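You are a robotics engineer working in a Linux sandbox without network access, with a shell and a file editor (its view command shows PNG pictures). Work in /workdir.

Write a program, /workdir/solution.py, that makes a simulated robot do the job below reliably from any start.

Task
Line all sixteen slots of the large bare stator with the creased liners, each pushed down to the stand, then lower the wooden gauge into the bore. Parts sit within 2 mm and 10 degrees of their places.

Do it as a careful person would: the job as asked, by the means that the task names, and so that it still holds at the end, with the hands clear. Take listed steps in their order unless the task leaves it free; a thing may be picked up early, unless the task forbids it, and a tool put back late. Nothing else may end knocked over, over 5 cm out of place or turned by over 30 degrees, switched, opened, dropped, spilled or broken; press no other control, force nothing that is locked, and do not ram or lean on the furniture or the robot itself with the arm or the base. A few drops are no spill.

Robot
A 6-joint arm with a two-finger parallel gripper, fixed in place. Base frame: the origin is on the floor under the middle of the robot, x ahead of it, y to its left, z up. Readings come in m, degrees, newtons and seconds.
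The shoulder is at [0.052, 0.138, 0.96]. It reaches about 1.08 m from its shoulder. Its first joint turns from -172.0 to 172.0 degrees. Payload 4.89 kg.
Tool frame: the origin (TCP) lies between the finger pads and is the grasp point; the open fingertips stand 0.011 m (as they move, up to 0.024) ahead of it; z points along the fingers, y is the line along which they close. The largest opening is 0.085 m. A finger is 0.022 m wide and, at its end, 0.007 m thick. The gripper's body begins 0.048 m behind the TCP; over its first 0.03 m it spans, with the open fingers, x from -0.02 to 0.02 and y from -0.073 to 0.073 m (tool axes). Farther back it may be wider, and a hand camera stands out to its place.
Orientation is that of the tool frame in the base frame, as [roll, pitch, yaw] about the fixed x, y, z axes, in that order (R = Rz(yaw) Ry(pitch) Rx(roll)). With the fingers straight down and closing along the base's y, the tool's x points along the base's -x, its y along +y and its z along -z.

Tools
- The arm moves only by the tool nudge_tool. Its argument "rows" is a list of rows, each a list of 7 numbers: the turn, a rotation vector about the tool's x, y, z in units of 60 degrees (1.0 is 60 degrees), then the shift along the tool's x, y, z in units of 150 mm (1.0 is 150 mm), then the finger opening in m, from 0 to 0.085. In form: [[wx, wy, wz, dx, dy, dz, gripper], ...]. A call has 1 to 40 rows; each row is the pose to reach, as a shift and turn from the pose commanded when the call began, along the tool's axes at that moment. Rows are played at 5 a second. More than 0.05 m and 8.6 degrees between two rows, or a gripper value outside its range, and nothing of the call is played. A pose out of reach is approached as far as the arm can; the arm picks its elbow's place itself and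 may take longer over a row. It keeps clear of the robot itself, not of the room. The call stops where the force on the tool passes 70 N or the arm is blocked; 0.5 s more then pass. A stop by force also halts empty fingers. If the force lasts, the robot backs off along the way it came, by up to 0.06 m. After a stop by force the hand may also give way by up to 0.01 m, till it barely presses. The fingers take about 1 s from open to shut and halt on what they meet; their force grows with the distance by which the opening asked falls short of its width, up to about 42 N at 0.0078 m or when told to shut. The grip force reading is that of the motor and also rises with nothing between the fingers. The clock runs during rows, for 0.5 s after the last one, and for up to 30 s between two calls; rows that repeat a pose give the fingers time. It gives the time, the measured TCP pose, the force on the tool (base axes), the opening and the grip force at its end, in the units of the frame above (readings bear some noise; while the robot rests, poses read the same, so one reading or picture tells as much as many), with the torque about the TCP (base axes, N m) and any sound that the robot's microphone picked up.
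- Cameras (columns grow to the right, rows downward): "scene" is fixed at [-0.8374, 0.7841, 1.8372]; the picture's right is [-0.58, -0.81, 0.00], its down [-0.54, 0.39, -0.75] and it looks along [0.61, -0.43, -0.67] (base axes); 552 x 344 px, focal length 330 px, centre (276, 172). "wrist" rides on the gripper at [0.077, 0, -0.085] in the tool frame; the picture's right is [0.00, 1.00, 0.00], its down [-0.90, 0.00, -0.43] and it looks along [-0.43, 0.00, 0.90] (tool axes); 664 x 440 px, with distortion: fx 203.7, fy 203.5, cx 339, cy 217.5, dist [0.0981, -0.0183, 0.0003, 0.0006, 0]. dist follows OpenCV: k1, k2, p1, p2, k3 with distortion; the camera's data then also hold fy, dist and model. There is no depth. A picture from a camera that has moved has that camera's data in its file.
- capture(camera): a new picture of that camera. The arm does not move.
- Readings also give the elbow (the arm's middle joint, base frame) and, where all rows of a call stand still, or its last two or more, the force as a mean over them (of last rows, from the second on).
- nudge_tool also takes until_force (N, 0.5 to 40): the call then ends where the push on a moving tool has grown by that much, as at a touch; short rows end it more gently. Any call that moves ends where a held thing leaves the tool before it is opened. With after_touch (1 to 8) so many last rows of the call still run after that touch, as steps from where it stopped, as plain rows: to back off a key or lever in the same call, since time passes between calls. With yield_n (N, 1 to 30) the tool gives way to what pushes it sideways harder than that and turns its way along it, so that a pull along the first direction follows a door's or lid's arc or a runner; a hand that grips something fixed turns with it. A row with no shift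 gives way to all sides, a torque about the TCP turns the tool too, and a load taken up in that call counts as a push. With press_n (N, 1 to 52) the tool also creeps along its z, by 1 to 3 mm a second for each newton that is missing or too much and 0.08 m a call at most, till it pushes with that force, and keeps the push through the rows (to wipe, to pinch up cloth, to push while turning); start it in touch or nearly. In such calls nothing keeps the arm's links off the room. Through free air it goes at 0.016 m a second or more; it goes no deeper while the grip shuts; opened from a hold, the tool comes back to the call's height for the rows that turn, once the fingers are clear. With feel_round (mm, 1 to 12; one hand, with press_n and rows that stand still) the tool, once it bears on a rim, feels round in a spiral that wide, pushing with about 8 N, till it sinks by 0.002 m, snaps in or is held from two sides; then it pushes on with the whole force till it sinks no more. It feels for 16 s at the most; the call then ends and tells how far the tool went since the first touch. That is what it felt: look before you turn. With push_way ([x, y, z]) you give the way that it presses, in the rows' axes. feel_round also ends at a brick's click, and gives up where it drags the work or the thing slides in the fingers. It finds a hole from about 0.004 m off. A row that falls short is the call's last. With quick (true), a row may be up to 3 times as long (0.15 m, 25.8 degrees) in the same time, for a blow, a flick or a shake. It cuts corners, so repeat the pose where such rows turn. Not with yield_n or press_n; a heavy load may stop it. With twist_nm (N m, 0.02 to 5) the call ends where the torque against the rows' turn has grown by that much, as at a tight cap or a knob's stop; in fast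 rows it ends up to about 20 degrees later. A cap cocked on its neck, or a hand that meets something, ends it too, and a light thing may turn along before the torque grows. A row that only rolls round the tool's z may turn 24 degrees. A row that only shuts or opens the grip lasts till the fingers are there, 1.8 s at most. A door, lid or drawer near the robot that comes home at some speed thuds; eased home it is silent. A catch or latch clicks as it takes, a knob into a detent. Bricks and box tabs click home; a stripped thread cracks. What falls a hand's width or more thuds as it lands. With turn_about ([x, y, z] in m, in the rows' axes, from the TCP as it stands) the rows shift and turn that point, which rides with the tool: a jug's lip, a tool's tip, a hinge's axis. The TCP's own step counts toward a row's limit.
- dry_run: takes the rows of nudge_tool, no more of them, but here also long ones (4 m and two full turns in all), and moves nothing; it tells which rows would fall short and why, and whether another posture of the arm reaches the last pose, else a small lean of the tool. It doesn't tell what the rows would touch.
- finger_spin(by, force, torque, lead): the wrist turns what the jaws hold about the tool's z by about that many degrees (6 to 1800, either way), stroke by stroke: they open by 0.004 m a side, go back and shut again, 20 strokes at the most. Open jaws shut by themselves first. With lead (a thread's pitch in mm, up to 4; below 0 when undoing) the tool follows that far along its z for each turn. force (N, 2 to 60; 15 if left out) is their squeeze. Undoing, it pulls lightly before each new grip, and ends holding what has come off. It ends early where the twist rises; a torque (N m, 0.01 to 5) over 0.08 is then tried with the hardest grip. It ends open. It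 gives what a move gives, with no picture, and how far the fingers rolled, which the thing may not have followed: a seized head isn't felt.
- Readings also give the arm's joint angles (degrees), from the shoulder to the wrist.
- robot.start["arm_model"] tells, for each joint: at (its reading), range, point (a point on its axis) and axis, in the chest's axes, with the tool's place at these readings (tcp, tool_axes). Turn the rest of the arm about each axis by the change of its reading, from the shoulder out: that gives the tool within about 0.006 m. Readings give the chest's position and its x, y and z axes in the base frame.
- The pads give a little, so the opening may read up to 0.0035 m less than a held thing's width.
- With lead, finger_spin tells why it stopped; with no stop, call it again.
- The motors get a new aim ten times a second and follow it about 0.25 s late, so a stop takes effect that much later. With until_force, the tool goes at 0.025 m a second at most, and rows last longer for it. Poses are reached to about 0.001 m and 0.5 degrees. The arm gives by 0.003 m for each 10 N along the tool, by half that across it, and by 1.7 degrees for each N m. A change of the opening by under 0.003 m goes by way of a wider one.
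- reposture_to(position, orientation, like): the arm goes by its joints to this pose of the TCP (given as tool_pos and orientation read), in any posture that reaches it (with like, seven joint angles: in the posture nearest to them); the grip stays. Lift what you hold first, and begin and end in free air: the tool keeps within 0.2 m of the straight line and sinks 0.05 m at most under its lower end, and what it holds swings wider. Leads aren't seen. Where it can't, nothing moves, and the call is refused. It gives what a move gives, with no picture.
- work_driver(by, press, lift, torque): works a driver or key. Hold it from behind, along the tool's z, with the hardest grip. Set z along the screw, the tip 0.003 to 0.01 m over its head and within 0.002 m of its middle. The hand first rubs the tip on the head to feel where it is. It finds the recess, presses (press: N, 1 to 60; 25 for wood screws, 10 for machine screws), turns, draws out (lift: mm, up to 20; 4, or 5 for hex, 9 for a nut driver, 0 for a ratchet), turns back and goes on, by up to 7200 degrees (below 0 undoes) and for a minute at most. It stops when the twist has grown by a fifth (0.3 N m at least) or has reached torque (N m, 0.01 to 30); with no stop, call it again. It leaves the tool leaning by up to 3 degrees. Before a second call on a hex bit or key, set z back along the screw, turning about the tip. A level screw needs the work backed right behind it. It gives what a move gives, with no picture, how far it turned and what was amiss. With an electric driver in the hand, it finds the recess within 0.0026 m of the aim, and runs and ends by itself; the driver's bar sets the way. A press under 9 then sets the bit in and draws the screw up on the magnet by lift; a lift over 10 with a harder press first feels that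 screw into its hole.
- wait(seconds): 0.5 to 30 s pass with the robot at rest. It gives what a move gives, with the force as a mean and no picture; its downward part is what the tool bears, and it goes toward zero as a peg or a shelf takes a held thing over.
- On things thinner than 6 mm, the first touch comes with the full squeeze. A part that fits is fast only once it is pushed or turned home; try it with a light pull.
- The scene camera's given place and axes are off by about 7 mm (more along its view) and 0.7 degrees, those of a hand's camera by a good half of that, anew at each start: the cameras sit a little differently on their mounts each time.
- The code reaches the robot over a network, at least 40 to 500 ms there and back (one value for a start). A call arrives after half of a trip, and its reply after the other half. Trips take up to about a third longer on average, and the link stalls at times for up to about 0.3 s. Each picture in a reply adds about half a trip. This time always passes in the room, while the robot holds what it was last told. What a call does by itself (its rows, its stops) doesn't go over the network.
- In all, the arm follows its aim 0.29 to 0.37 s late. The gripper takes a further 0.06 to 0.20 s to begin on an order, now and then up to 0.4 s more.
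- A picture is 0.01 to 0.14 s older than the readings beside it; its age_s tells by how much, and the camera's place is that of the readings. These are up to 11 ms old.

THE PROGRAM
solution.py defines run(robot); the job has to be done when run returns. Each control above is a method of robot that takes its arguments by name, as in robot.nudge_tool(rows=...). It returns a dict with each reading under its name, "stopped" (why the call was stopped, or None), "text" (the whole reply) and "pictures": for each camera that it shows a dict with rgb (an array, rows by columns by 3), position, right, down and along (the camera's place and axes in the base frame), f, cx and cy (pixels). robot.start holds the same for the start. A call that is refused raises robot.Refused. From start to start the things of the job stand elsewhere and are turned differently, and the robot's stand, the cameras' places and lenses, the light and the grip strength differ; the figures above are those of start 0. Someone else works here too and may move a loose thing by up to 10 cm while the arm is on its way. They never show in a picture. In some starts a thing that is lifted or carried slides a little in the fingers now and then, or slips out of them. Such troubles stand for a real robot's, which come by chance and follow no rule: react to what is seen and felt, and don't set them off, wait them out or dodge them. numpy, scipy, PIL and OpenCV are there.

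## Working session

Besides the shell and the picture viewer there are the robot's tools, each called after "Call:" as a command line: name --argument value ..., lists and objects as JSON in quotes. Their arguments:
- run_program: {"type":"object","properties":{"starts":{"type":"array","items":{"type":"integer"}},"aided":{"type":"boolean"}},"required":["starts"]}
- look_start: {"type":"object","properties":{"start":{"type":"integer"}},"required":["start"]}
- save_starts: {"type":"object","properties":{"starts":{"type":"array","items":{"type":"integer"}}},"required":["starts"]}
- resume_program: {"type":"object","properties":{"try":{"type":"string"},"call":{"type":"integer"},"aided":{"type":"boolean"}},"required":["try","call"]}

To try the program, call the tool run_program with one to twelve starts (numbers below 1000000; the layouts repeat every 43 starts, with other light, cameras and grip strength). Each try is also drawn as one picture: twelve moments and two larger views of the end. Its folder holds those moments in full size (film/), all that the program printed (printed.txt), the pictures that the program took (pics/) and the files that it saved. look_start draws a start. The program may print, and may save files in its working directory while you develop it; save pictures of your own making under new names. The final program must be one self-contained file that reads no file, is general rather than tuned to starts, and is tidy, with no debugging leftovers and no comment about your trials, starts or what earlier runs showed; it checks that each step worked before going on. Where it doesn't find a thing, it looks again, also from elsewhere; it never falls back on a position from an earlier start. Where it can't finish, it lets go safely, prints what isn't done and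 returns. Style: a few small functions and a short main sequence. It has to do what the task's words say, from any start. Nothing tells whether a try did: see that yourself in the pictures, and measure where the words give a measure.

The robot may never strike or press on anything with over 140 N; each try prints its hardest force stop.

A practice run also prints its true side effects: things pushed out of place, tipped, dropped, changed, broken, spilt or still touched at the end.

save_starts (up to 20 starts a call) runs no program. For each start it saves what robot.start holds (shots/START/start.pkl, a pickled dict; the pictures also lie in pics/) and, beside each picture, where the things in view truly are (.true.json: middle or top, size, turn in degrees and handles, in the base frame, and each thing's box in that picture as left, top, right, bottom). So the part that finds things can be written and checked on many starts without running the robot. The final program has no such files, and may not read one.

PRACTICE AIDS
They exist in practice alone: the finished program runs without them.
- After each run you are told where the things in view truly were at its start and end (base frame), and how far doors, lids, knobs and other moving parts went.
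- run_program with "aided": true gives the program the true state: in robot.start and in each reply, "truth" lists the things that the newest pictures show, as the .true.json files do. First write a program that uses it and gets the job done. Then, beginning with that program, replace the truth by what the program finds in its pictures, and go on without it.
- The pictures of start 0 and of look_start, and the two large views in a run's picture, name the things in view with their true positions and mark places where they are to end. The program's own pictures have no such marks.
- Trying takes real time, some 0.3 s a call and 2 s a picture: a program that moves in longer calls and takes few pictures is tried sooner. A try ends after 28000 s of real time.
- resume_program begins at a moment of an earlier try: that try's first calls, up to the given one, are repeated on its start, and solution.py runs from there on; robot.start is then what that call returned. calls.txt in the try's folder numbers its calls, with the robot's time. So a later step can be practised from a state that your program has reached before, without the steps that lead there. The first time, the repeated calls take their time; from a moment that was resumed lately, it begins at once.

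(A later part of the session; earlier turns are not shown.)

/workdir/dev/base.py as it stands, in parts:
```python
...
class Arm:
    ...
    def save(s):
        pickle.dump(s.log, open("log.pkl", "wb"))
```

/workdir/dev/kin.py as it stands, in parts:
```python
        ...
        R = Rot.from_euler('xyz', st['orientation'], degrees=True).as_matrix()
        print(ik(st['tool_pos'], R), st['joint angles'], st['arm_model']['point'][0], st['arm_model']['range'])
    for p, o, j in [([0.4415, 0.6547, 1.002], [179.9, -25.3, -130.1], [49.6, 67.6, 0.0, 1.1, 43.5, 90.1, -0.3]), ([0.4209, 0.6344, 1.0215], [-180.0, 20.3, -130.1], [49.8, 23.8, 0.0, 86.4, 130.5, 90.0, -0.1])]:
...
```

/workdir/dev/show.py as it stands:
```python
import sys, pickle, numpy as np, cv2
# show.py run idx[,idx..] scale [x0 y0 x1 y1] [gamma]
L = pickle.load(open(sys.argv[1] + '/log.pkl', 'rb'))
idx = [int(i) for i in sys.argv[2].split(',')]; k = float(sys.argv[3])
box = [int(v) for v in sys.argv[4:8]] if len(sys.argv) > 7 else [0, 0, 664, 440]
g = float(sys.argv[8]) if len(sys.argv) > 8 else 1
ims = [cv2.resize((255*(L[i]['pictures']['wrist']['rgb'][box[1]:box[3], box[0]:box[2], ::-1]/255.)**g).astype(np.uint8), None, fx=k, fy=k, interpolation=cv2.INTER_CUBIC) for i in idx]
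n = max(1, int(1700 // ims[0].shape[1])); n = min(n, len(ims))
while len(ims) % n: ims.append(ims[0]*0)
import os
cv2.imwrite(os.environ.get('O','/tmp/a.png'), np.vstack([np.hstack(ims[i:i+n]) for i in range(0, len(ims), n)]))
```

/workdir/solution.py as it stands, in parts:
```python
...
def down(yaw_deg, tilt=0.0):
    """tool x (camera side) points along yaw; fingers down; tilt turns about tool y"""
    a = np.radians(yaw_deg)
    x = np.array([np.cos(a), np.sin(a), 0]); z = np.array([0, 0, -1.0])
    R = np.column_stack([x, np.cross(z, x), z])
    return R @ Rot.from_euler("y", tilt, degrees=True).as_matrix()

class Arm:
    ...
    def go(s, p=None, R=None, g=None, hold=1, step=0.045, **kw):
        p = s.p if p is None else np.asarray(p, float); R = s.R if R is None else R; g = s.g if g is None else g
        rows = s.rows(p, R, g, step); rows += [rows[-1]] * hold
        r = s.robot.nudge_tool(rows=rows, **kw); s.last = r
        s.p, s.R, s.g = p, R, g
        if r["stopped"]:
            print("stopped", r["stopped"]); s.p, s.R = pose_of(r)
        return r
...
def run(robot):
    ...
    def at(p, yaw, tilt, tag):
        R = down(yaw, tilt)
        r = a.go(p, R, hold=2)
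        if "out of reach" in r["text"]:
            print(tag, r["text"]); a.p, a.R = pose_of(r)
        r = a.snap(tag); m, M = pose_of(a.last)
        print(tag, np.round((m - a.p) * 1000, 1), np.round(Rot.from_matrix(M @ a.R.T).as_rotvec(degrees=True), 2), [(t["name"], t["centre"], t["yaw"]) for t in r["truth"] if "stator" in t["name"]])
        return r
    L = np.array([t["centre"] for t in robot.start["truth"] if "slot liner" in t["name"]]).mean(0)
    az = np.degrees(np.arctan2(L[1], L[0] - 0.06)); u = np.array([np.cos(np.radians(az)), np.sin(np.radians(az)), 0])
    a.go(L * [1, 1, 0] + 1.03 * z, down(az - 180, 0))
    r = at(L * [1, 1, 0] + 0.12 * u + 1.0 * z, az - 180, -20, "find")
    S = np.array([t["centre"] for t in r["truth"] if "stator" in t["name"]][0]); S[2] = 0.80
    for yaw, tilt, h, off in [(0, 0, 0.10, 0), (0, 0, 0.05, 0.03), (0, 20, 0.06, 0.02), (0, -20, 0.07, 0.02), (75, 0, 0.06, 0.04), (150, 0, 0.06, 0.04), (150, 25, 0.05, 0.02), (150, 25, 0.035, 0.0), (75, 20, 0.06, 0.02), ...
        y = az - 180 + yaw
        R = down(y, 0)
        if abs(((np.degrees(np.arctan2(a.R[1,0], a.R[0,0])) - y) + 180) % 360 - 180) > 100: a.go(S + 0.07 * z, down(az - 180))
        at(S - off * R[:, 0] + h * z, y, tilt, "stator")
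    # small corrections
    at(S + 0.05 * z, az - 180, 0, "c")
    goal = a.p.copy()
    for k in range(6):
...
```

```bash
cd /workdir; cat > dev/ring.py <<'EOF'
import sys, pickle, json, numpy as np, cv2, time
from scipy.signal import fftconvolve
def proj(c, P):
    d = np.asarray(P) - c['position']
    z = np.maximum(d @ c['along'], 1e-3); x = d @ c['right'] / z; y = d @ c['down'] / z
    if 'dist' in c:
        k1, k2, p1, p2, k3 = c['dist']; r2 = np.minimum(x*x+y*y, 4.0); g = 1+k1*r2+k2*r2*r2
        x, y = x*g+2*p1*x*y+p2*(r2+2*x*x), y*g+p1*(r2+2*y*y)+2*p2*x*y
    return np.stack([c['f']*x+c['cx'], c.get('fy', c['f'])*y+c['cy']], -1)
def ring(c, z, mid=(0.1,0), half=1.0, res=0.003):
    ax = np.arange(-half, half, res)
    X, Y = np.meshgrid(mid[0]+ax, mid[1]+ax)
    uv = proj(c, np.stack([X, Y, X*0+z], -1)).astype(np.float32)
    g = np.log(cv2.cvtColor(c['rgb'], cv2.COLOR_RGB2GRAY).astype(np.float32)+10)
    im = cv2.remap(g, uv[...,0], uv[...,1], cv2.INTER_CUBIC, borderValue=4)
    k = np.arange(-25, 26)*res; x, y = np.meshgrid(k, k)
    w = np.exp(-0.5*((np.hypot(x,y)-0.059)/0.005)**2); w /= w.sum()
    hp = im - cv2.GaussianBlur(im, (0,0), 0.008/res)
    h = fftconvolve(hp, w*np.exp(16j*np.arctan2(y,x)), 'same')
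    e = fftconvolve(hp*hp, w, 'same')
    s = np.abs(h)/np.sqrt(e+1e-3)
    out=[]
    for _ in range(2):
        i = np.unravel_index(np.argmax(s), s.shape)
        out.append((round(float(s[i]),2), round(float(X[i]),3), round(float(Y[i]),3), z, round(float(np.degrees(np.angle(-h[i])/16)),1)))
        s[np.hypot(X-X[i], Y-Y[i])<0.1]=0
    return out
if __name__=='__main__':
    for s in range(45):
        st = pickle.load(open('/workdir/shots/%d/start.pkl' % s, 'rb'))
        a=ring(st['pictures']['scene'],0.80); b=ring(st['pictures']['wrist'],0.80)
        print(s, a[0], a[1][0], b[0], 'r=%.3f'%np.hypot(a[0][1]-0.06,a[0][2]))
EOF
time python3 dev/ring.py
```

```text
0 (0.55, 0.45, 0.731, 0.8, 0.8) 0.33 (0.26, 0.939, -0.046, 0.8, 8.7) r=0.829
1 (0.57, 0.48, 0.767, 0.8, -0.0) 0.31 (0.52, 0.477, 0.746, 0.8, -0.1) r=0.874
2 (0.57, 0.399, 0.734, 0.8, -0.9) 0.32 (0.36, 0.411, 0.758, 0.8, 0.0) r=0.809
3 (0.55, 0.42, 0.605, 0.8, -0.5) 0.3 (0.29, 0.393, 0.608, 0.8, -1.0) r=0.704
4 (0.57, 0.525, 0.755, 0.8, -0.5) 0.32 (0.56, 0.48, 0.755, 0.8, -0.1) r=0.887
5 (0.52, 0.393, 0.614, 0.8, -0.1) 0.31 (0.55, 0.408, 0.608, 0.8, -0.3) r=0.698
6 (0.58, 0.381, 0.731, 0.8, 0.0) 0.34 (0.27, 0.789, 0.095, 0.8, -8.6) r=0.798
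7 (0.47, 0.369, 0.614, 0.8, -0.1) 0.3 (0.57, 0.366, 0.641, 0.8, -0.6) r=0.687
8 (0.44, 0.393, 0.743, 0.8, -0.6) 0.31 (0.32, 0.36, 0.707, 0.8, 5.8) r=0.814
9 (0.59, 0.474, 0.719, 0.8, -0.2) 0.33 (0.44, 0.438, 0.71, 0.8, 0.6) r=0.830
10 (0.57, 0.48, 0.692, 0.8, 0.5) 0.34 (0.33, 0.474, 0.689, 0.8, -1.7) r=0.809
11 (0.55, 0.444, 0.731, 0.8, 0.5) 0.34 (0.39, 0.438, 0.722, 0.8, 1.3) r=0.826
12 (0.54, 0.333, 0.737, 0.8, 0.3) 0.29 (0.42, 0.339, 0.752, 0.8, -0.8) r=0.786
13 (0.57, 0.828, 0.173, 0.8, -0.8) 0.31 (0.54, 0.816, 0.194, 0.8, -0.1) r=0.787
14 (0.55, 0.429, 0.707, 0.8, 0.2) 0.33 (0.52, 0.438, 0.722, 0.8, -0.4) r=0.798
15 (0.55, 0.366, 0.77, 0.8, 0.2) 0.29 (0.27, 0.819, 0.386, 0.8, 9.0) r=0.829
16 (0.54, 0.498, 0.71, 0.8, -0.2) 0.31 (0.45, 0.486, 0.683, 0.8, 0.5) r=0.834
17 (0.55, 0.717, -0.121, 0.8, 0.3) 0.3 (0.32, 0.714, -0.1, 0.8, 9.6) r=0.668
18 (0.58, 0.387, 0.725, 0.8, 0.3) 0.32 (0.33, 0.369, 0.716, 0.8, 1.8) r=0.795
19 (0.53, 0.801, 0.257, 0.8, 0.3) 0.33 (0.49, 0.816, 0.239, 0.8, -0.2) r=0.784
20 (0.58, 0.426, 0.689, 0.8, -0.2) 0.32 (0.54, 0.405, 0.677, 0.8, 0.3) r=0.780
21 (0.57, 0.402, 0.755, 0.8, -0.6) 0.31 (0.31, 0.411, 0.749, 0.8, 3.0) r=0.829
22 (0.46, 0.375, 0.662, 0.8, -0.8) 0.3 (0.57, 0.378, 0.647, 0.8, -0.6) r=0.733
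23 (0.56, 0.429, 0.668, 0.8, 0.5) 0.3 (0.42, 0.456, 0.662, 0.8, 0.1) r=0.763
24 (0.57, 0.837, -0.202, 0.8, 0.2) 0.31 (0.31, 0.519, -0.601, 0.8, -0.5) r=0.803
25 (0.56, 0.462, 0.605, 0.8, -0.1) 0.31 (0.56, 0.405, 0.608, 0.8, 0.4) r=0.726
26 (0.54, 0.336, 0.614, 0.8, 0.2) 0.32 (0.59, 0.33, 0.62, 0.8, -0.3) r=0.673
27 (0.54, 0.282, 0.665, 0.8, 0.8) 0.29 (0.31, 0.3, 0.647, 0.8, 0.9) r=0.701
28 (0.55, 0.357, 0.698, 0.8, -0.4) 0.28 (0.3, 1.029, -0.109, 0.8, 3.2) r=0.759
29 (0.55, 0.477, 0.749, 0.8, -0.4) 0.34 (0.5, 0.471, 0.74, 0.8, -0.7) r=0.857
30 (0.56, 0.285, 0.737, 0.8, -0.5) 0.29 (0.27, 0.642, 0.647, 0.8, -1.2) r=0.771
31 (0.52, 0.381, 0.74, 0.8, 0.1) 0.32 (0.49, 0.408, 0.743, 0.8, -0.1) r=0.807
32 (0.58, 0.582, -0.475, 0.8, 0.2) 0.36 (0.52, 0.582, -0.442, 0.8, -0.6) r=0.706
33 (0.57, 0.45, 0.662, 0.8, 0.5) 0.31 (0.56, 0.441, 0.641, 0.8, 0.1) r=0.768
34 (0.56, 0.303, 0.707, 0.8, 0.1) 0.33 (0.53, 0.3, 0.716, 0.8, -0.2) r=0.748
35 (0.44, 0.465, 0.665, 0.8, -0.2) 0.31 (0.34, 0.48, 0.683, 0.8, 3.1) r=0.779
36 (0.43, 0.3, 0.779, 0.8, -0.4) 0.34 (0.32, 0.333, 0.743, 0.8, 0.8) r=0.815
37 (0.58, 0.42, 0.74, 0.8, -0.4) 0.28 (0.27, 0.051, 0.659, 0.8, -1.9) r=0.823
38 (0.57, 0.453, 0.725, 0.8, 0.3) 0.32 (0.54, 0.441, 0.716, 0.8, 0.3) r=0.825
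39 (0.53, 0.33, 0.758, 0.8, -0.7) 0.32 (0.56, 0.339, 0.755, 0.8, -0.2) r=0.805
40 (0.58, 0.312, 0.695, 0.8, 0.1) 0.33 (0.48, 0.264, 0.68, 0.8, -0.2) r=0.739
41 (0.57, 0.414, 0.743, 0.8, 0.5) 0.33 (0.31, 0.405, 0.752, 0.8, -4.8) r=0.823
42 (0.48, 0.372, 0.734, 0.8, -0.0) 0.31 (0.42, 0.408, 0.752, 0.8, 0.6) r=0.798
43 (0.54, 0.423, 0.722, 0.8, 0.3) 0.3 (0.37, 0.444, 0.713, 0.8, -0.2) r=0.808
44 (0.49, 0.48, 0.71, 0.8, 0.1) 0.3 (0.36, 0.468, 0.743, 0.8, -0.6) r=0.825
real	0m7.266s
user	0m5.348s
sys	0m2.218s
```

```bash
cd /workdir; python3 - <<'EOF'
s=open('solution.py').read()
ring=open('dev/ring.py').read().split("if __name__")[0]
a=s.index('    L = np.array([t["centre"]'); b=s.index('    for yaw, tilt, h, off in')
s=s[:a]+'''    S = np.array(ring(robot.start["pictures"]["scene"], 0.8)[0][1:4])
    az = np.degrees(np.arctan2(S[1], S[0] - 0.06)); u = np.array([np.cos(np.radians(az)), np.sin(np.radians(az)), 0])
    a.go(S - 0.1 * u + 0.23 * z, down(az - 180, 0))
    r = at(S + 0.12 * z, az - 180, 0, "find")
    S = np.array(ring(r["pictures"]["wrist"], 0.8, S, 0.15, 0.001 * 3)[0][1:4])
'''+s[b:]
open('solution.py','w').write(ring+s)
EOF
```

```text
(no output)
```

Call:
run_program --starts '[20,32,27]' --aided true

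```text
start 20: the program ran to its end; ended at 83 s after 70 calls; force stops 0; side effects: none; picture: runs/008_start20/film.png
truly, at the start (base frame, m): creased slot liner middle [0.225, 0.549, 0.765], turned 72.0 degrees; creased slot liner middle [0.305, 0.532, 0.765], turned -71.0 degrees; creased slot liner middle [0.355, 0.801, 0.746], turned 153.0 degrees; creased slot liner middle [0.277, 0.487, 0.765], turned -175.0 degrees; creased slot liner middle [0.191, 0.731, 0.779], turned 40.0 degrees; creased slot liner middle [0.341, 0.411, 0.765], turned -114.0 degrees; creased slot liner middle [0.158, 0.627, 0.765], turned -46.0 degrees; creased slot liner middle [0.106, 0.664, 0.765], turned -157.0 degrees; creased slot liner middle [0.598, 0.539, 0.746], turned -37.0 degrees; creased slot liner middle [0.448, 0.311, 0.765], turned 23.0 degrees; creased slot liner middle [0.444, 0.395, 0.779], turned -35.0 degrees; creased slot liner middle [0.58, 0.456, 0.765], turned 11.0 degrees; creased slot liner middle [0.249, 0.584, 0.765], turned -111.0 degrees; creased slot liner middle [0.273, 0.56, 0.765], turned 27.0 degrees; creased slot liner middle [0.564, 0.419, 0.765], turned 108.0 degrees; creased slot liner middle [0.637, 0.508, 0.765], turned -119.0 degrees
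truly, at the end (base frame, m): creased slot liner middle [0.225, 0.549, 0.765], turned 72.0 degrees; creased slot liner middle [0.305, 0.532, 0.765], turned -71.0 degrees; creased slot liner middle [0.355, 0.801, 0.746], turned 153.0 degrees; creased slot liner middle [0.277, 0.487, 0.765], turned -175.0 degrees; creased slot liner middle [0.191, 0.731, 0.779], turned 40.0 degrees; creased slot liner middle [0.341, 0.411, 0.765], turned -114.0 degrees; creased slot liner middle [0.158, 0.627, 0.765], turned -46.0 degrees; creased slot liner middle [0.106, 0.664, 0.765], turned -157.0 degrees; creased slot liner middle [0.598, 0.539, 0.746], turned -37.0 degrees; creased slot liner middle [0.448, 0.311, 0.765], turned 23.0 degrees; creased slot liner middle [0.444, 0.395, 0.779], turned -35.0 degrees; creased slot liner middle [0.58, 0.456, 0.765], turned 11.0 degrees; creased slot liner middle [0.249, 0.584, 0.765], turned -111.0 degrees; creased slot liner middle [0.273, 0.56, 0.765], turned 27.0 degrees; creased slot liner middle [0.564, 0.419, 0.765], turned 108.0 degrees; creased slot liner middle [0.637, 0.508, 0.765], turned -119.0 degrees
find [ 0.5 -0.9  0.7] [-0.18  0.09 -0.02] []
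stator [ 0.4 -0.1  0.4] [-0.18  0.09 -0.02] []
stator [ 0.1  0.2 -0.7] [-0.05 -0.09 -0.02] []
stator [ 0.1 -0.1 -0.6] [-0.09  0.05 -0.12] []
stator [ 0.1 -0.4 -0.1] [-0.18  0.09 -0.12] []
stator [ 0.4 -0.7  0.8] [ 0.07  0.07 -0.02] []
stator [0.4 0.1 0.1] [ 0.17  0.11 -0.22] []
stator [-0.   1.  -0.4] [-0.02 -0.13 -0.16] []
stator [0.3 2.2 1.3] [-0.02 -0.13 -0.16] []
stator [-0.9 -0.2 -0.3] [-0.07  0.06 -0.06] []
stator [-0.1  0.2  0.4] [-0.18  0.04  0.15] []
stator [ 0.1 -0.6  0.2] [0.04 0.19 0.08] []
stator [-0.3  0.6  0.1] [-0.11  0.2   0.08] []
stator [-0.   0.3  0.5] [ 0.11 -0.18 -0.01] []
stator [-0.3 -0.1  1.5] [-0.    0.1  -0.01] []
c [-0.7 -0.3  0.6] [ 0.09 -0.05 -0.12] []
corr [ 0.8 -0.2 -0.3] [180.0, 0.1, -118.1] [ 0.7  0.3 -0.6]
corr [-0.2  0.5 -0.3] [180.0, 0.1, -118.1] [-0.1  0.5 -0.3]
corr [ 0.6 -0.1 -0.2] [180.0, 0.1, -118.1] [0.1 0.  0. ]
corr [-0.9 -0.3  0.8] [180.0, 0.1, -118.1] [-0.5  0.1  0.2]
corr [-0.3  0.4 -0.4] [180.0, 0.1, -118.1] [ 0.4  0.4 -0.6]
corr [ 0.7 -0.2 -0.5] [180.0, 0.1, -118.1] [ 0.7  0.  -0.2]
step [ 0.7 -0.3  0.6] [180.0, 0.1, -118.1] [ 1.   0.  -0.2]
step [ 1.4 -0.7  0.6] [180.0, 0.1, -118.1] [ 1.3  0.  -0.2]
step [ 1.3 -0.7  0.6] [180.0, 0.1, -118.1] [ 1.6  0.  -0.2]
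step [ 1.4 -0.7  0.6] [180.0, 0.1, -118.1] [ 1.9  0.  -0.2]
step [ 1.9  0.1 -0.4] [180.0, 0.0, -118.1] [ 2.2  0.  -0.2]
step [ 1.9  0.1 -0.3] [180.0, 0.1, -118.1] [ 2.5  0.  -0.2]
step [ 3.  -0.6 -0.1] [180.0, 0.1, -118.1] [ 2.8  0.  -0.2]
step [ 2.9 -0.5 -0.1] [180.0, 0.1, -118.1] [ 3.1  0.  -0.2]
stay [ 2.9 -0.5 -0.1] [180.0, 0.1, -118.1] [ 3.1  0.  -0.2] [0.2, -0.1, -0.6]
stay [ 2.9 -0.5 -0.1] [180.0, 0.1, -118.1] [ 3.1  0.  -0.2] [-0.1, 0.9, 0.2]
stay [ 2.9 -0.5 -0.1] [180.0, 0.1, -118.1] [ 3.1  0.  -0.2] [0.3, -0.4, -0.8]
stay [ 2.9 -0.5 -0.1] [180.0, 0.1, -118.1] [ 3.1  0.  -0.2] [0.3, -0.4, -0.7]
down [ 3.  -0.4 -3.2] [180.0, 0.1, -118.1] [ 3.1  0.  -3.2]
down [ 2.7 -0.3 -6.4] [180.0, 0.1, -118.1] [ 3.1  0.  -6.2]
down [ 3.6 -1.1 -9.2] [180.0, 0.0, -118.2] [ 3.1  0.  -9.2]
down [  3.5  -1.1 -12.3] [-180.0, 0.0, -118.1] [  3.1   0.  -12.2]
down [  2.7  -0.3 -15.5] [-180.0, 0.0, -118.1] [  3.1   0.  -15.2]
down [  2.9  -0.4 -18.4] [-180.0, 0.1, -118.1] [  3.1   0.  -18.2]
down [  3.8  -0.7 -21.8] [-180.0, 0.1, -118.1] [  3.1   0.  -21.2]
down [  4.4   0.1 -23.6] [-180.0, 0.1, -118.1] [  3.1   0.  -24.2]
0.05 0.0504 0.1
0.03 0.0303 0.1
0.022 0.0225 0.1
0.014 0.0147 0.0
0.0 0.0 31.1

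start 32: the program ran to its end; ended at 107 s after 70 calls; force stops 0; side effects: none; picture: runs/008_start32/film.png
truly, at the start (base frame, m): creased slot liner middle [0.647, -0.147, 0.765], turned 93.0 degrees; creased slot liner middle [0.588, -0.119, 0.765], turned -77.0 degrees; creased slot liner middle [0.476, -0.374, 0.765], turned 115.0 degrees; creased slot liner middle [0.689, -0.21, 0.765], turned -113.0 degrees; creased slot liner middle [0.656, -0.233, 0.779], turned -96.0 degrees; creased slot liner middle [0.426, -0.31, 0.765], turned 166.0 degrees; creased slot liner middle [0.429, -0.402, 0.765], turned 119.0 degrees; creased slot liner middle [0.478, -0.257, 0.765], turned -108.0 degrees; creased slot liner middle [0.349, -0.461, 0.779], turned -82.0 degrees; creased slot liner middle [0.449, -0.543, 0.779], turned 61.0 degrees; creased slot liner middle [0.482, -0.329, 0.765], turned -28.0 degrees; creased slot liner middle [0.304, -0.584, 0.765], turned 1.0 degrees; creased slot liner middle [0.343, -0.605, 0.765], turned -154.0 degrees; creased slot liner middle [0.234, -0.483, 0.765], turned -31.0 degrees; creased slot liner middle [0.288, -0.459, 0.779], turned 46.0 degrees; creased slot liner middle [0.414, -0.603, 0.746], turned -30.0 degrees
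truly, at the end (base frame, m): creased slot liner middle [0.647, -0.147, 0.765], turned 93.0 degrees; creased slot liner middle [0.588, -0.119, 0.765], turned -77.0 degrees; creased slot liner middle [0.476, -0.374, 0.765], turned 115.0 degrees; creased slot liner middle [0.689, -0.21, 0.765], turned -113.0 degrees; creased slot liner middle [0.656, -0.233, 0.779], turned -96.0 degrees; creased slot liner middle [0.426, -0.31, 0.765], turned 166.0 degrees; creased slot liner middle [0.429, -0.402, 0.765], turned 119.0 degrees; creased slot liner middle [0.478, -0.257, 0.765], turned -108.0 degrees; creased slot liner middle [0.349, -0.461, 0.779], turned -82.0 degrees; creased slot liner middle [0.449, -0.543, 0.779], turned 61.0 degrees; creased slot liner middle [0.482, -0.329, 0.765], turned -28.0 degrees; creased slot liner middle [0.304, -0.584, 0.765], turned 1.0 degrees; creased slot liner middle [0.343, -0.605, 0.765], turned -154.0 degrees; creased slot liner middle [0.234, -0.483, 0.765], turned -31.0 degrees; creased slot liner middle [0.288, -0.459, 0.779], turned 46.0 degrees; creased slot liner middle [0.414, -0.603, 0.746], turned -30.0 degrees
find [ 0.3  0.7 -0.1] [0.28 0.01 0.2 ] []
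stator [-0.3  0.5 -0.6] [ 0.22 -0.06  0.2 ] []
stator [ 0.6  0.6 -0.2] [ 0.22 -0.06  0.2 ] []
stator [ 0.  -0.4 -0. ] [ 0.14 -0.13  0.03] []
stator [ 0.1 -0.  -0. ] [-0.07 -0.21  0.04] []
stator [-0.4  0.1  0.2] [ 0.28 -0.06 -0.1 ] []
stator [ 0.2 -0.3 -0.1] [-0.03 -0.22  0.1 ] []
stator [-0.3  0.3 -0.6] [0.16 0.15 0.26] []
stator [ 0.4  0.2 -0. ] [ 0.03 -0.09  0.14] []
stator [-0.   0.6 -0. ] [-0.08 -0.05  0.14] []
stator [-0.6  0.1  0.2] [-0.13 -0.04 -0.03] []
stator [ 0.4 -0.4  0.8] [ 0.22 -0.    0.1 ] []
stator [0.7 0.2 0.1] [-0.06 -0.29  0.2 ] []
stator [-0.2 -0.3  0.5] [-0.02 -0.1  -0.1 ] []
stator [ 0.7  0.4 -0.1] [-0.02 -0.1   0.  ] []
c [-0.2  0.4  0.1] [-0.21 -0.08 -0.1 ] []
corr [-0.2  0.3  0.2] [-179.9, 0.2, 137.6] [ 0.2 -0.4 -0.1]
corr [ 0.7 -0.4  0.4] [-180.0, 0.2, 137.6] [ 0.4 -0.7 -0.3]
corr [-0.1  0.3 -0.6] [-180.0, 0.2, 137.6] [-0.3 -0.3 -0.7]
corr [0.  0.6 0.4] [-179.9, 0.2, 137.6] [-0.2 -0.6 -0.1]
corr [ 0.  -1.3  0.3] [-180.0, 0.2, 137.6] [-0.2 -1.2 -0.5]
corr [-0.1  0.4 -0.8] [-179.9, 0.2, 137.6] [-0.2  0.1 -0.8]
step [-0.1  0.4 -0.9] [-179.9, 0.2, 137.6] [ 0.1  0.1 -0.8]
step [-0.1  0.3 -0.9] [-179.9, 0.2, 137.6] [ 0.4  0.1 -0.8]
step [ 1.3  0.5 -0.8] [-179.9, 0.2, 137.6] [ 0.7  0.1 -0.8]
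step [ 1.3  0.5 -0.8] [-179.9, 0.2, 137.6] [ 1.   0.1 -0.8]
step [ 1.3  0.5 -0.8] [-180.0, 0.2, 137.6] [ 1.3  0.1 -0.8]
step [ 1.3  0.5 -0.8] [-180.0, 0.2, 137.6] [ 1.6  0.1 -0.8]
step [ 1.3  0.5 -0.8] [-179.9, 0.2, 137.6] [ 1.9  0.1 -0.8]
step [ 2.1 -0.1 -0.8] [-180.0, 0.2, 137.6] [ 2.2  0.1 -0.8]
stay [ 2.  -0.1 -0.8] [-179.9, 0.2, 137.6] [ 2.2  0.1 -0.8] [-0.1, -0.9, -0.1]
stay [ 2.1  0.  -0.8] [-180.0, 0.2, 137.6] [ 2.2  0.1 -0.8] [-0.1, -1.2, -0.5]
stay [ 2.1 -0.1 -0.8] [-180.0, 0.2, 137.6] [ 2.2  0.1 -0.8] [-0.1, -0.2, -0.6]
stay [ 2.  -0.1 -0.8] [-179.9, 0.2, 137.6] [ 2.2  0.1 -0.8] [0.0, -0.1, -0.8]
down [ 2.3 -0.3 -3.7] [-179.9, 0.2, 137.6] [ 2.2  0.1 -3.8]
down [ 2.1 -0.1 -6.6] [-179.9, 0.2, 137.6] [ 2.2  0.1 -6.8]
down [ 2.3 -0.2 -9.8] [-180.0, 0.2, 137.6] [ 2.2  0.1 -9.8]
down [  2.2   0.  -12.9] [-180.0, 0.2, 137.6] [  2.2   0.1 -12.8]
down [  2.    0.  -16.1] [-180.0, 0.2, 137.6] [  2.2   0.1 -15.8]
down [  2.    0.  -17.8] [-180.0, 0.2, 137.6] [  2.2   0.1 -18.8]
down [  1.9  -0.2 -21.1] [-179.9, 0.2, 137.6] [  2.2   0.1 -21.8]
down [  1.9   0.1 -24.4] [-179.9, 0.2, 137.6] [  2.2   0.1 -24.8]
0.05 0.0506 0.1
0.03 0.0303 0.1
0.022 0.022 0.0
0.014 0.0139 0.0
0.0 0.0 19.7

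start 27: the program ran to its end; ended at 82 s after 70 calls; force stops 0; side effects: none; picture: runs/008_start27/film.png
truly, at the start (base frame, m): creased slot liner middle [0.131, 0.807, 0.765], turned -110.0 degrees; creased slot liner middle [0.159, 0.698, 0.779], turned 19.0 degrees; creased slot liner middle [-0.008, 0.614, 0.765], turned -103.0 degrees; creased slot liner middle [-0.013, 0.674, 0.765], turned -103.0 degrees; creased slot liner middle [0.036, 0.574, 0.765], turned 168.0 degrees; creased slot liner middle [0.25, 0.765, 0.765], turned -117.0 degrees; creased slot liner middle [0.256, 0.473, 0.765], turned -33.0 degrees; creased slot liner middle [0.094, 0.532, 0.765], turned -68.0 degrees; creased slot liner middle [0.408, 0.706, 0.765], turned -74.0 degrees; creased slot liner middle [0.274, 0.337, 0.765], turned -9.0 degrees; creased slot liner middle [0.4, 0.495, 0.779], turned -112.0 degrees; creased slot liner middle [0.2, 0.422, 0.765], turned 116.0 degrees; creased slot liner middle [0.349, 0.426, 0.779], turned 26.0 degrees; creased slot liner middle [0.324, 0.5, 0.765], turned 54.0 degrees; creased slot liner middle [0.442, 0.426, 0.765], turned 97.0 degrees; creased slot liner middle [0.469, 0.372, 0.765], turned 133.0 degrees
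truly, at the end (base frame, m): creased slot liner middle [0.131, 0.807, 0.765], turned -110.0 degrees; creased slot liner middle [0.159, 0.698, 0.779], turned 19.0 degrees; creased slot liner middle [-0.008, 0.614, 0.765], turned -103.0 degrees; creased slot liner middle [-0.013, 0.674, 0.765], turned -103.0 degrees; creased slot liner middle [0.036, 0.574, 0.765], turned 168.0 degrees; creased slot liner middle [0.25, 0.765, 0.765], turned -117.0 degrees; creased slot liner middle [0.256, 0.473, 0.765], turned -33.0 degrees; creased slot liner middle [0.094, 0.532, 0.765], turned -68.0 degrees; creased slot liner middle [0.408, 0.706, 0.765], turned -74.0 degrees; creased slot liner middle [0.274, 0.337, 0.765], turned -9.0 degrees; creased slot liner middle [0.4, 0.495, 0.779], turned -112.0 degrees; creased slot liner middle [0.2, 0.422, 0.765], turned 116.0 degrees; creased slot liner middle [0.349, 0.426, 0.779], turned 26.0 degrees; creased slot liner middle [0.324, 0.5, 0.765], turned 54.0 degrees; creased slot liner middle [0.442, 0.426, 0.765], turned 97.0 degrees; creased slot liner middle [0.469, 0.372, 0.765], turned 133.0 degrees
find [-0.6 -0.2 -1.3] [-0.19  0.06 -0.24] []
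stator [-0.8  0.6 -0.7] [-0.09  0.03 -0.24] []
stator [-0.1 -0.2 -0. ] [-0.19  0.06 -0.24] []
stator [-0.1 -0.5  0.1] [ 0.19 -0.06 -0.14] []
stator [ 0.5  0.2 -0.2] [-0.09 -0.27 -0.04] []
stator [ 0.6 -0.6 -0.2] [-0.03  0.14 -0.04] []
stator [ 0.1 -0.1 -0.3] [0.01 0.14 0.06] []
stator [ 0.1  0.4 -0.4] [0.07 0.2  0.15] []
stator [ 0.6 -0.4  0.2] [0.   0.27 0.04] []
stator [0.3 0.5 0.3] [ 0.02 -0.14 -0.2 ] []
stator [-0.3 -0.1 -0. ] [0.   0.   0.06] []
stator [0.5 0.3 1. ] [0.12 0.29 0.16] []
stator [-0.2 -0.  -0.4] [ 0.12 -0.08  0.06] []
stator [-0.3  0.4 -0.1] [ 0.1   0.02 -0.04] []
stator [-0.5 -0.  -0.7] [0.1  0.02 0.06] []
c [ 0.3  0.  -0.2] [-0.06  0.13  0.06] []
corr [ 0.3  0.  -0.1] [179.9, -0.1, -108.4] [-0.3  0.   0.2]
corr [ 0.3  0.  -0.1] [179.9, -0.1, -108.4] [-0.6  0.   0.3]
corr [-0.7  0.7 -0.2] [179.9, -0.1, -108.4] [-0.9  0.   0.4]
corr [-0.1 -0.1 -0. ] [179.9, -0.1, -108.4] [-0.2 -0.7  0.6]
corr [-0.1 -0.1 -0.1] [179.9, -0.1, -108.4] [-0.1 -0.6  0.6]
corr [ 0.2 -0.1  0.9] [179.9, -0.1, -108.4] [-0.  -0.5  0.7]
step [ 0.2 -0.1  0.8] [179.9, -0.1, -108.4] [ 0.3 -0.5  0.7]
step [ 0.2 -0.1  0.8] [179.9, -0.1, -108.4] [ 0.6 -0.5  0.7]
step [ 0.8 -0.8  0.9] [179.9, -0.1, -108.4] [ 0.9 -0.5  0.7]
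step [ 0.8 -0.8  0.8] [179.9, -0.1, -108.4] [ 1.2 -0.5  0.7]
step [ 1.6 -0.1  0.5] [179.9, -0.1, -108.4] [ 1.5 -0.5  0.7]
step [ 2.3 -0.7  0.6] [179.9, -0.1, -108.4] [ 1.8 -0.5  0.7]
step [ 2.3 -0.7  0.6] [179.9, -0.1, -108.4] [ 2.1 -0.5  0.7]
step [ 2.3 -0.6  0.6] [179.9, -0.1, -108.4] [ 2.4 -0.5  0.7]
stay [ 2.3 -0.7  0.6] [179.9, -0.1, -108.4] [ 2.4 -0.5  0.7] [0.1, -0.2, 0.6]
stay [ 2.3 -0.7  0.6] [179.9, -0.1, -108.4] [ 2.4 -0.5  0.7] [-0.2, 0.8, 0.2]
stay [ 2.3 -0.7  0.6] [179.9, -0.1, -108.4] [ 2.4 -0.5  0.7] [0.5, 0.7, 0.8]
stay [ 2.3 -0.7  0.6] [179.9, -0.1, -108.4] [ 2.4 -0.5  0.7] [-0.3, 0.0, -0.6]
down [ 2.  -0.7 -2.5] [179.9, -0.1, -108.4] [ 2.4 -0.5 -2.3]
down [ 2.1 -0.8 -5.4] [179.9, -0.1, -108.4] [ 2.4 -0.5 -5.3]
down [ 2.1 -0.8 -8.2] [179.9, -0.1, -108.4] [ 2.4 -0.5 -8.3]
down [  2.1  -0.6 -11.3] [179.9, -0.1, -108.4] [  2.4  -0.5 -11.3]
down [  2.4  -0.4 -14.2] [179.9, -0.1, -108.4] [  2.4  -0.5 -14.3]
down [  2.2  -0.6 -17.4] [179.9, -0.1, -108.4] [  2.4  -0.5 -17.3]
down [  2.2  -0.5 -20.5] [179.9, -0.1, -108.4] [  2.4  -0.5 -20.3]
down [  2.   -0.5 -23.6] [179.9, -0.1, -108.4] [  2.4  -0.5 -23.3]
0.05 0.0506 0.0
0.03 0.0306 0.1
0.022 0.022 0.0
0.014 0.0139 0.0
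0.0 0.0 19.9
```

```bash
cd /workdir; ls runs
```

```text
002_start1
005_start0
006_start26
007_start20
007_start27
007_start32
008_start20
008_start27
008_start32
```

```bash
cd /workdir; cat > dev/calib0.py <<'EOF'
import sys, pickle, numpy as np, cv2
from scipy.spatial.transform import Rotation as Rot
from scipy.optimize import least_squares
from scipy.ndimage import map_coordinates
sys.path.insert(0,'/workdir/dev')
from ring import ring, proj
def cam(c, d, intr=None):
    A = np.column_stack([c['right'], c['down'], c['along']]); U,_,V=np.linalg.svd(A); A=U@V
    B = A @ Rot.from_rotvec(d[3:6]).as_matrix()
    o = dict(c, position=c['position'] + A @ d[:3], right=B[:,0], down=B[:,1], along=B[:,2])
    if intr is not None:
        o['f']=c['f']+intr[0]; o['fy']=c['fy']+intr[1]; o['cx']=c['cx']+intr[2]; o['cy']=c['cy']+intr[3]; o['dist']=c['dist']+np.r_[intr[4:6],0,0,0]
    return o
def slot(sh):
    r0,w0,r1,w1,rc,rho = sh
    a=np.radians([90,60,30,0]); h=np.r_[[[r0,w0],[r1,w1]],np.c_[rc+rho*np.cos(a),rho*np.sin(a)]]
    return np.r_[h,h[-2::-1]*[1,-1]]
def model(st, sh, extra):
    V=slot(sh); P=[];T=[]
    for a,b,fs in zip(V[:-1],V[1:],[(.5,),(.2,.4,.6,.8),(.5,),(.5,),(.5,),(.5,),(.5,),(.5,),(.2,.4,.6,.8),(.5,)]):
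        for f in fs: P.append(a+(b-a)*f); T.append((b-a)/np.linalg.norm(b-a))
    P=np.array(P)@[1,1j]; T=np.array(T)@[1,1j]
    b=extra[0]*np.exp(1j*np.radians([7,11.25,15.5])); P=np.r_[P,b]; T=np.r_[T,1j*b/abs(b)]
    e=np.exp(1j*(st[3]+np.arange(16)*np.pi/8))[:,None]; P=(P*e).ravel(); T=(T*e).ravel()
    return np.c_[P.real+st[0],P.imag+st[1],P.real*0+st[2]], np.c_[T.real,T.imag,T.real*0]
def static_mask(ims):
    g=np.array([cv2.cvtColor(i,cv2.COLOR_RGB2GRAY) for i in ims]).astype(np.float32)
    m=np.zeros(g.shape[1:],np.uint8)
    cv2.fillPoly(m,[np.array([(0,440),(0,400),(110,300),(200,280),(235,235),(290,235),(285,330),(400,330),(395,235),(455,235),(490,280),(590,300),(664,380),(664,440)])],1)
    return m
def edges(c, P, T, reach, mask):
    uv=proj(c,P); t=proj(c,P+T*1e-4)-uv; t/=np.linalg.norm(t,axis=1,keepdims=True); n=np.c_[-t[:,1],t[:,0]]
    s=np.arange(-reach-0.5,reach+.51,0.25); q=uv[:,None]+n[:,None]*s[None,:,None]
    im=c['lin']; pr=np.stack([map_coordinates(im[...,k],[q[...,1],q[...,0]],order=3,prefilter=False,mode='nearest') for k in range(3)],-1)
    g=np.linalg.norm(pr[:,4:]-pr[:,:-4],axis=-1); s=s[2:-2]
    gw=g*np.exp(-0.5*(s/(0.7*reach))**2); i=np.clip(gw.argmax(1),1,len(s)-2); k=np.arange(len(i))
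    for _ in range(4): i=np.clip(i+np.argmax(np.c_[g[k,i-1],g[k,i],g[k,i+1]],1)-1,1,len(s)-2)
    a,b,d=g[k,i-1],g[k,i],g[k,i+1]; off=s[i]+0.25*np.clip(0.5*(a-d)/np.minimum(a-2*b+d,-1e-9),-1,1)
    ui=np.round(uv).astype(int); ok=(ui[:,0]>5)&(ui[:,0]<658)&(ui[:,1]>5)&(ui[:,1]<434)
    ok&=mask[np.clip(ui[:,1],0,439),np.clip(ui[:,0],0,663)]==0
    ok&=(b>3)&(b>=a)&(b>=d)
    return ok, uv+n*off[:,None], n
def run(path, free_intr=False, free_shape=True):
    L=[l for l in pickle.load(open(path+'/log.pkl','rb')) if l['tag'] in('stator','c','find')]
    C=[dict(l['pictures']['wrist']) for l in L]
    for c in C: c['lin']=c['rgb'].astype(np.float32)
    mask=static_mask([c['rgb'] for c in C])
    # coarse: ring centre in each view
    S0=np.array(L[0]['last']['tool_pos'])
    ms=[]
    for c in C:
        best=max(ring(c,z,S0,0.15,0.002)[0] for z in (0.79,0.80,0.81)); ms.append(proj(c,np.array(best[1:4]))); ph=best[4]
    x=np.r_[np.zeros(6),S0[:2],0.8,0]
    r=least_squares(lambda x:np.r_[np.concatenate([proj(cam(c,x[:6]),x[6:9])-m for c,m in zip(C,ms)]),x[:3]/0.004,x[3:6]/0.007],x,loss='soft_l1'); x=r.x; x[9]=np.radians(ph)
    x=np.r_[x,0.048,0.001,0.051,0.005,0.061,0.007,0.045,np.zeros(6)]
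    for it,reach in enumerate([5,4,3,3,2,2,2]):
        obs=[edges(cam(c,x[:6],x[17:]),*model(x[6:10],x[10:16],x[16:17]),reach,mask) for c in C]
        def res(x):
            P,_=model(x[6:10],x[10:16],x[16:17])
            r=[((proj(cam(c,x[:6],x[17:]),P[ok])-m[ok])*n[ok]).sum(1) for c,(ok,m,n) in zip(C,obs)]
            return np.r_[np.concatenate(r),x[17:]*(1e-3 if free_intr and it>2 else 1e4),(x[11]-0.001)*1e5]
        r=least_squares(res,x,loss='cauchy',f_scale=0.3 if it>1 else 1,x_scale='jac'); x=r.x
    np.set_printoptions(precision=2,suppress=True,linewidth=200)
    print(path,'mount',x[:3]*1000,np.degrees(x[3:6]),'stator',x[6:9]*1000,np.degrees(x[9]).round(2),'\n  shape',x[10:17]*1000,'intr',x[17:21],x[21:]*100,'mad',np.median(abs(r.fun)).round(3))
    # per view residual shift
    P,_=model(x[6:10],x[10:16],x[16:17]); out=[]
    for c,(ok,m,n) in zip(C,obs):
        cc=cam(c,x[:6],x[17:]); out.append(least_squares(lambda d:((proj(cc,P[ok]+d/1000)-m[ok])*n[ok]).sum(1),np.zeros(3),loss='cauchy',f_scale=0.3).x)
    print('  per-view sd mm',np.std(out,0))
    return x,C
if __name__=='__main__':
    for s in (20,32,27):
        x,C=run('runs/008_start%d'%s); np.save('runs/008_start%d/cal.npy'%s,x); run('runs/008_start%d'%s,True)
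    x,C=run('runs/006_start26'); np.save('runs/006_start26/cal.npy',x)
EOF
time python3 dev/calib0.py
```

```text
runs/008_start20 mount [ 5.77 -2.09  7.17] [0.17 0.16 0.28] stator [405.29 680.91 801.27] -0.03 
  shape [140.24   1.   -14.71  30.1   59.54   7.09  43.89] intr [-0.  0. -0. -0.] [-0. -0.] mad 0.199
  per-view sd mm [0.12 0.1  0.06]
runs/008_start20 mount [ 5.68 -2.19  7.43] [0.22 0.05 0.32] stator [405.28 680.92 801.31] -0.07 
  shape [118.52   1.    21.18  19.66  59.53   7.09  43.88] intr [-0.32 -0.3  -0.6  -0.32] [-0.24  0.29] mad 0.185
  per-view sd mm [0.12 0.1  0.07]
runs/008_start32 mount [-0.39 -0.44 -2.  ] [ 0.51 -0.04 -0.21] stator [ 574.98 -440.58  801.07] -0.03 
  shape [140.38   1.    -9.02   1.1   59.84   6.79  43.82] intr [ 0. -0. -0. -0.] [-0. -0.] mad 0.214
  per-view sd mm [0.09 0.1  0.12]
runs/008_start32 mount [-0.39 -0.51 -2.1 ] [ 0.57 -0.07 -0.22] stator [ 574.99 -440.57  801.04] -0.02 
  shape [293.99   1.   -95.62  -5.39  59.69   6.97  43.87] intr [-0.17 -0.21 -0.13 -0.34] [ 0.73 -0.62] mad 0.164
  per-view sd mm [0.09 0.1  0.12]
runs/008_start27 mount [2.2  1.41 2.55] [ 0.01 -0.09 -0.18] stator [299.37 645.64 801.38] 0.04 
  shape [34.25  1.   69.85  1.15 59.42  7.08 43.77] intr [ 0. -0. -0.  0.] [-0. -0.] mad 0.213
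  per-view sd mm [0.07 0.08 0.1 ]
runs/008_start27 mount [2.09 1.37 2.65] [ 0.01 -0.08 -0.16] stator [299.36 645.66 801.43] 0.04 
  shape [-311.44    1.    -35.35   37.69   59.44    7.07   43.81] intr [-0.72 -0.74 -0.11 -0.1 ] [ 1.4  -1.66] mad 0.192
  per-view sd mm [0.06 0.07 0.09]
runs/006_start26 mount [703.1   -4.92   6.77] [-0.29  0.3  -0.29] stator [-172.25 1107.37  801.27] 0.09 
  shape [-27.99   1.   274.29  63.8   59.12   6.86  43.45] intr [ 0. -0. -0. -0.] [0. 0.] mad 0.12
  per-view sd mm [0.03 0.03 0.05]
real	1m2.090s
user	2m0.058s
sys	0m0.323s
```

```bash
cd /workdir; cat > /tmp/o.py <<'EOF'
import sys; sys.path.insert(0,'dev')
from calib0 import *
import json
acc=[]
for s in (20,32):
    path='runs/008_start%d'%s
    x=np.load(path+'/cal.npy')
    L=[l for l in pickle.load(open(path+'/log.pkl','rb')) if l['tag'] in('stator','c')]
    mask=static_mask([L[0]['pictures']['wrist']['rgb']])
    R,T=np.meshgrid(0.041+np.arange(750)*0.00004,-0.010+np.arange(500)*0.00004)
    ims=[]
    for l in L:
        c=cam(l['pictures']['wrist'],x[:6])
        for k in range(16):
            w=(R+1j*T)*np.exp(1j*(x[9]+k*np.pi/8)); P=np.stack([w.real+x[6],w.imag+x[7],R*0+x[8]],-1)
            if np.linalg.norm(P[250,375]-c['position'])>0.15: continue
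            uv=proj(c,P).astype(np.float32)
            if cv2.remap(mask,uv[...,0],uv[...,1],0,borderValue=1).any(): continue
            g=cv2.remap(c['rgb'].astype(np.float32).mean(2),uv[...,0],uv[...,1],cv2.INTER_CUBIC); ims.append(g/np.median(g[:,-30:]))
    print(len(ims)); m=np.mean(ims,0); m=(m+m[::-1])/2
    gm=np.hypot(cv2.Sobel(cv2.GaussianBlur(m,(0,0),3),6,1,0),cv2.Sobel(cv2.GaussianBlur(m,(0,0),3),6,0,1))
    for r in range(44,67): 
        j=int((r-41)/0.04); print(r,round((gm[250:,j].argmax())*0.04,2),end=' | ')
    print('tip',41+0.04*(500+gm[250,500:].argmax()))
    o=np.hstack([m/m.max(),gm/gm.max()]); o=cv2.cvtColor((o*255).astype(np.uint8),cv2.COLOR_GRAY2BGR)
    for r in range(45,71,5):
        for d in (0,750): cv2.line(o,(d+int((r-41)/.04),0),(d+int((r-41)/.04),20),(0,0,255),1)
    acc.append(o)
cv2.imwrite('/tmp/a.png',np.vstack(acc))
EOF
python3 /tmp/o.py; O=/tmp/b.png python3 dev/show.py runs/008_start32 16,17,19,20 1.27 0 0 664 440 0.6
```

```text
80
44 1.52 | 45 1.4 | 46 1.76 | 47 3.2 | 48 4.68 | 49 5.24 | 50 5.44 | 51 5.6 | 52 5.76 | 53 5.96 | 54 6.12 | 55 6.32 | 56 6.48 | 57 6.64 | 58 6.84 | 59 7.0 | 60 6.96 | 61 6.72 | 62 6.44 | 63 6.08 | 64 5.24 | 65 4.2 | 66 2.36 | tip 66.56
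58
44 1.52 | 45 1.4 | 46 1.84 | 47 3.28 | 48 4.76 | 49 5.28 | 50 5.44 | 51 5.64 | 52 5.8 | 53 5.96 | 54 6.16 | 55 6.32 | 56 6.52 | 57 6.68 | 58 6.88 | 59 7.04 | 60 6.96 | 61 6.68 | 62 6.4 | 63 6.08 | 64 5.16 | 65 4.12 | 66 1.96 | tip 66.48
```

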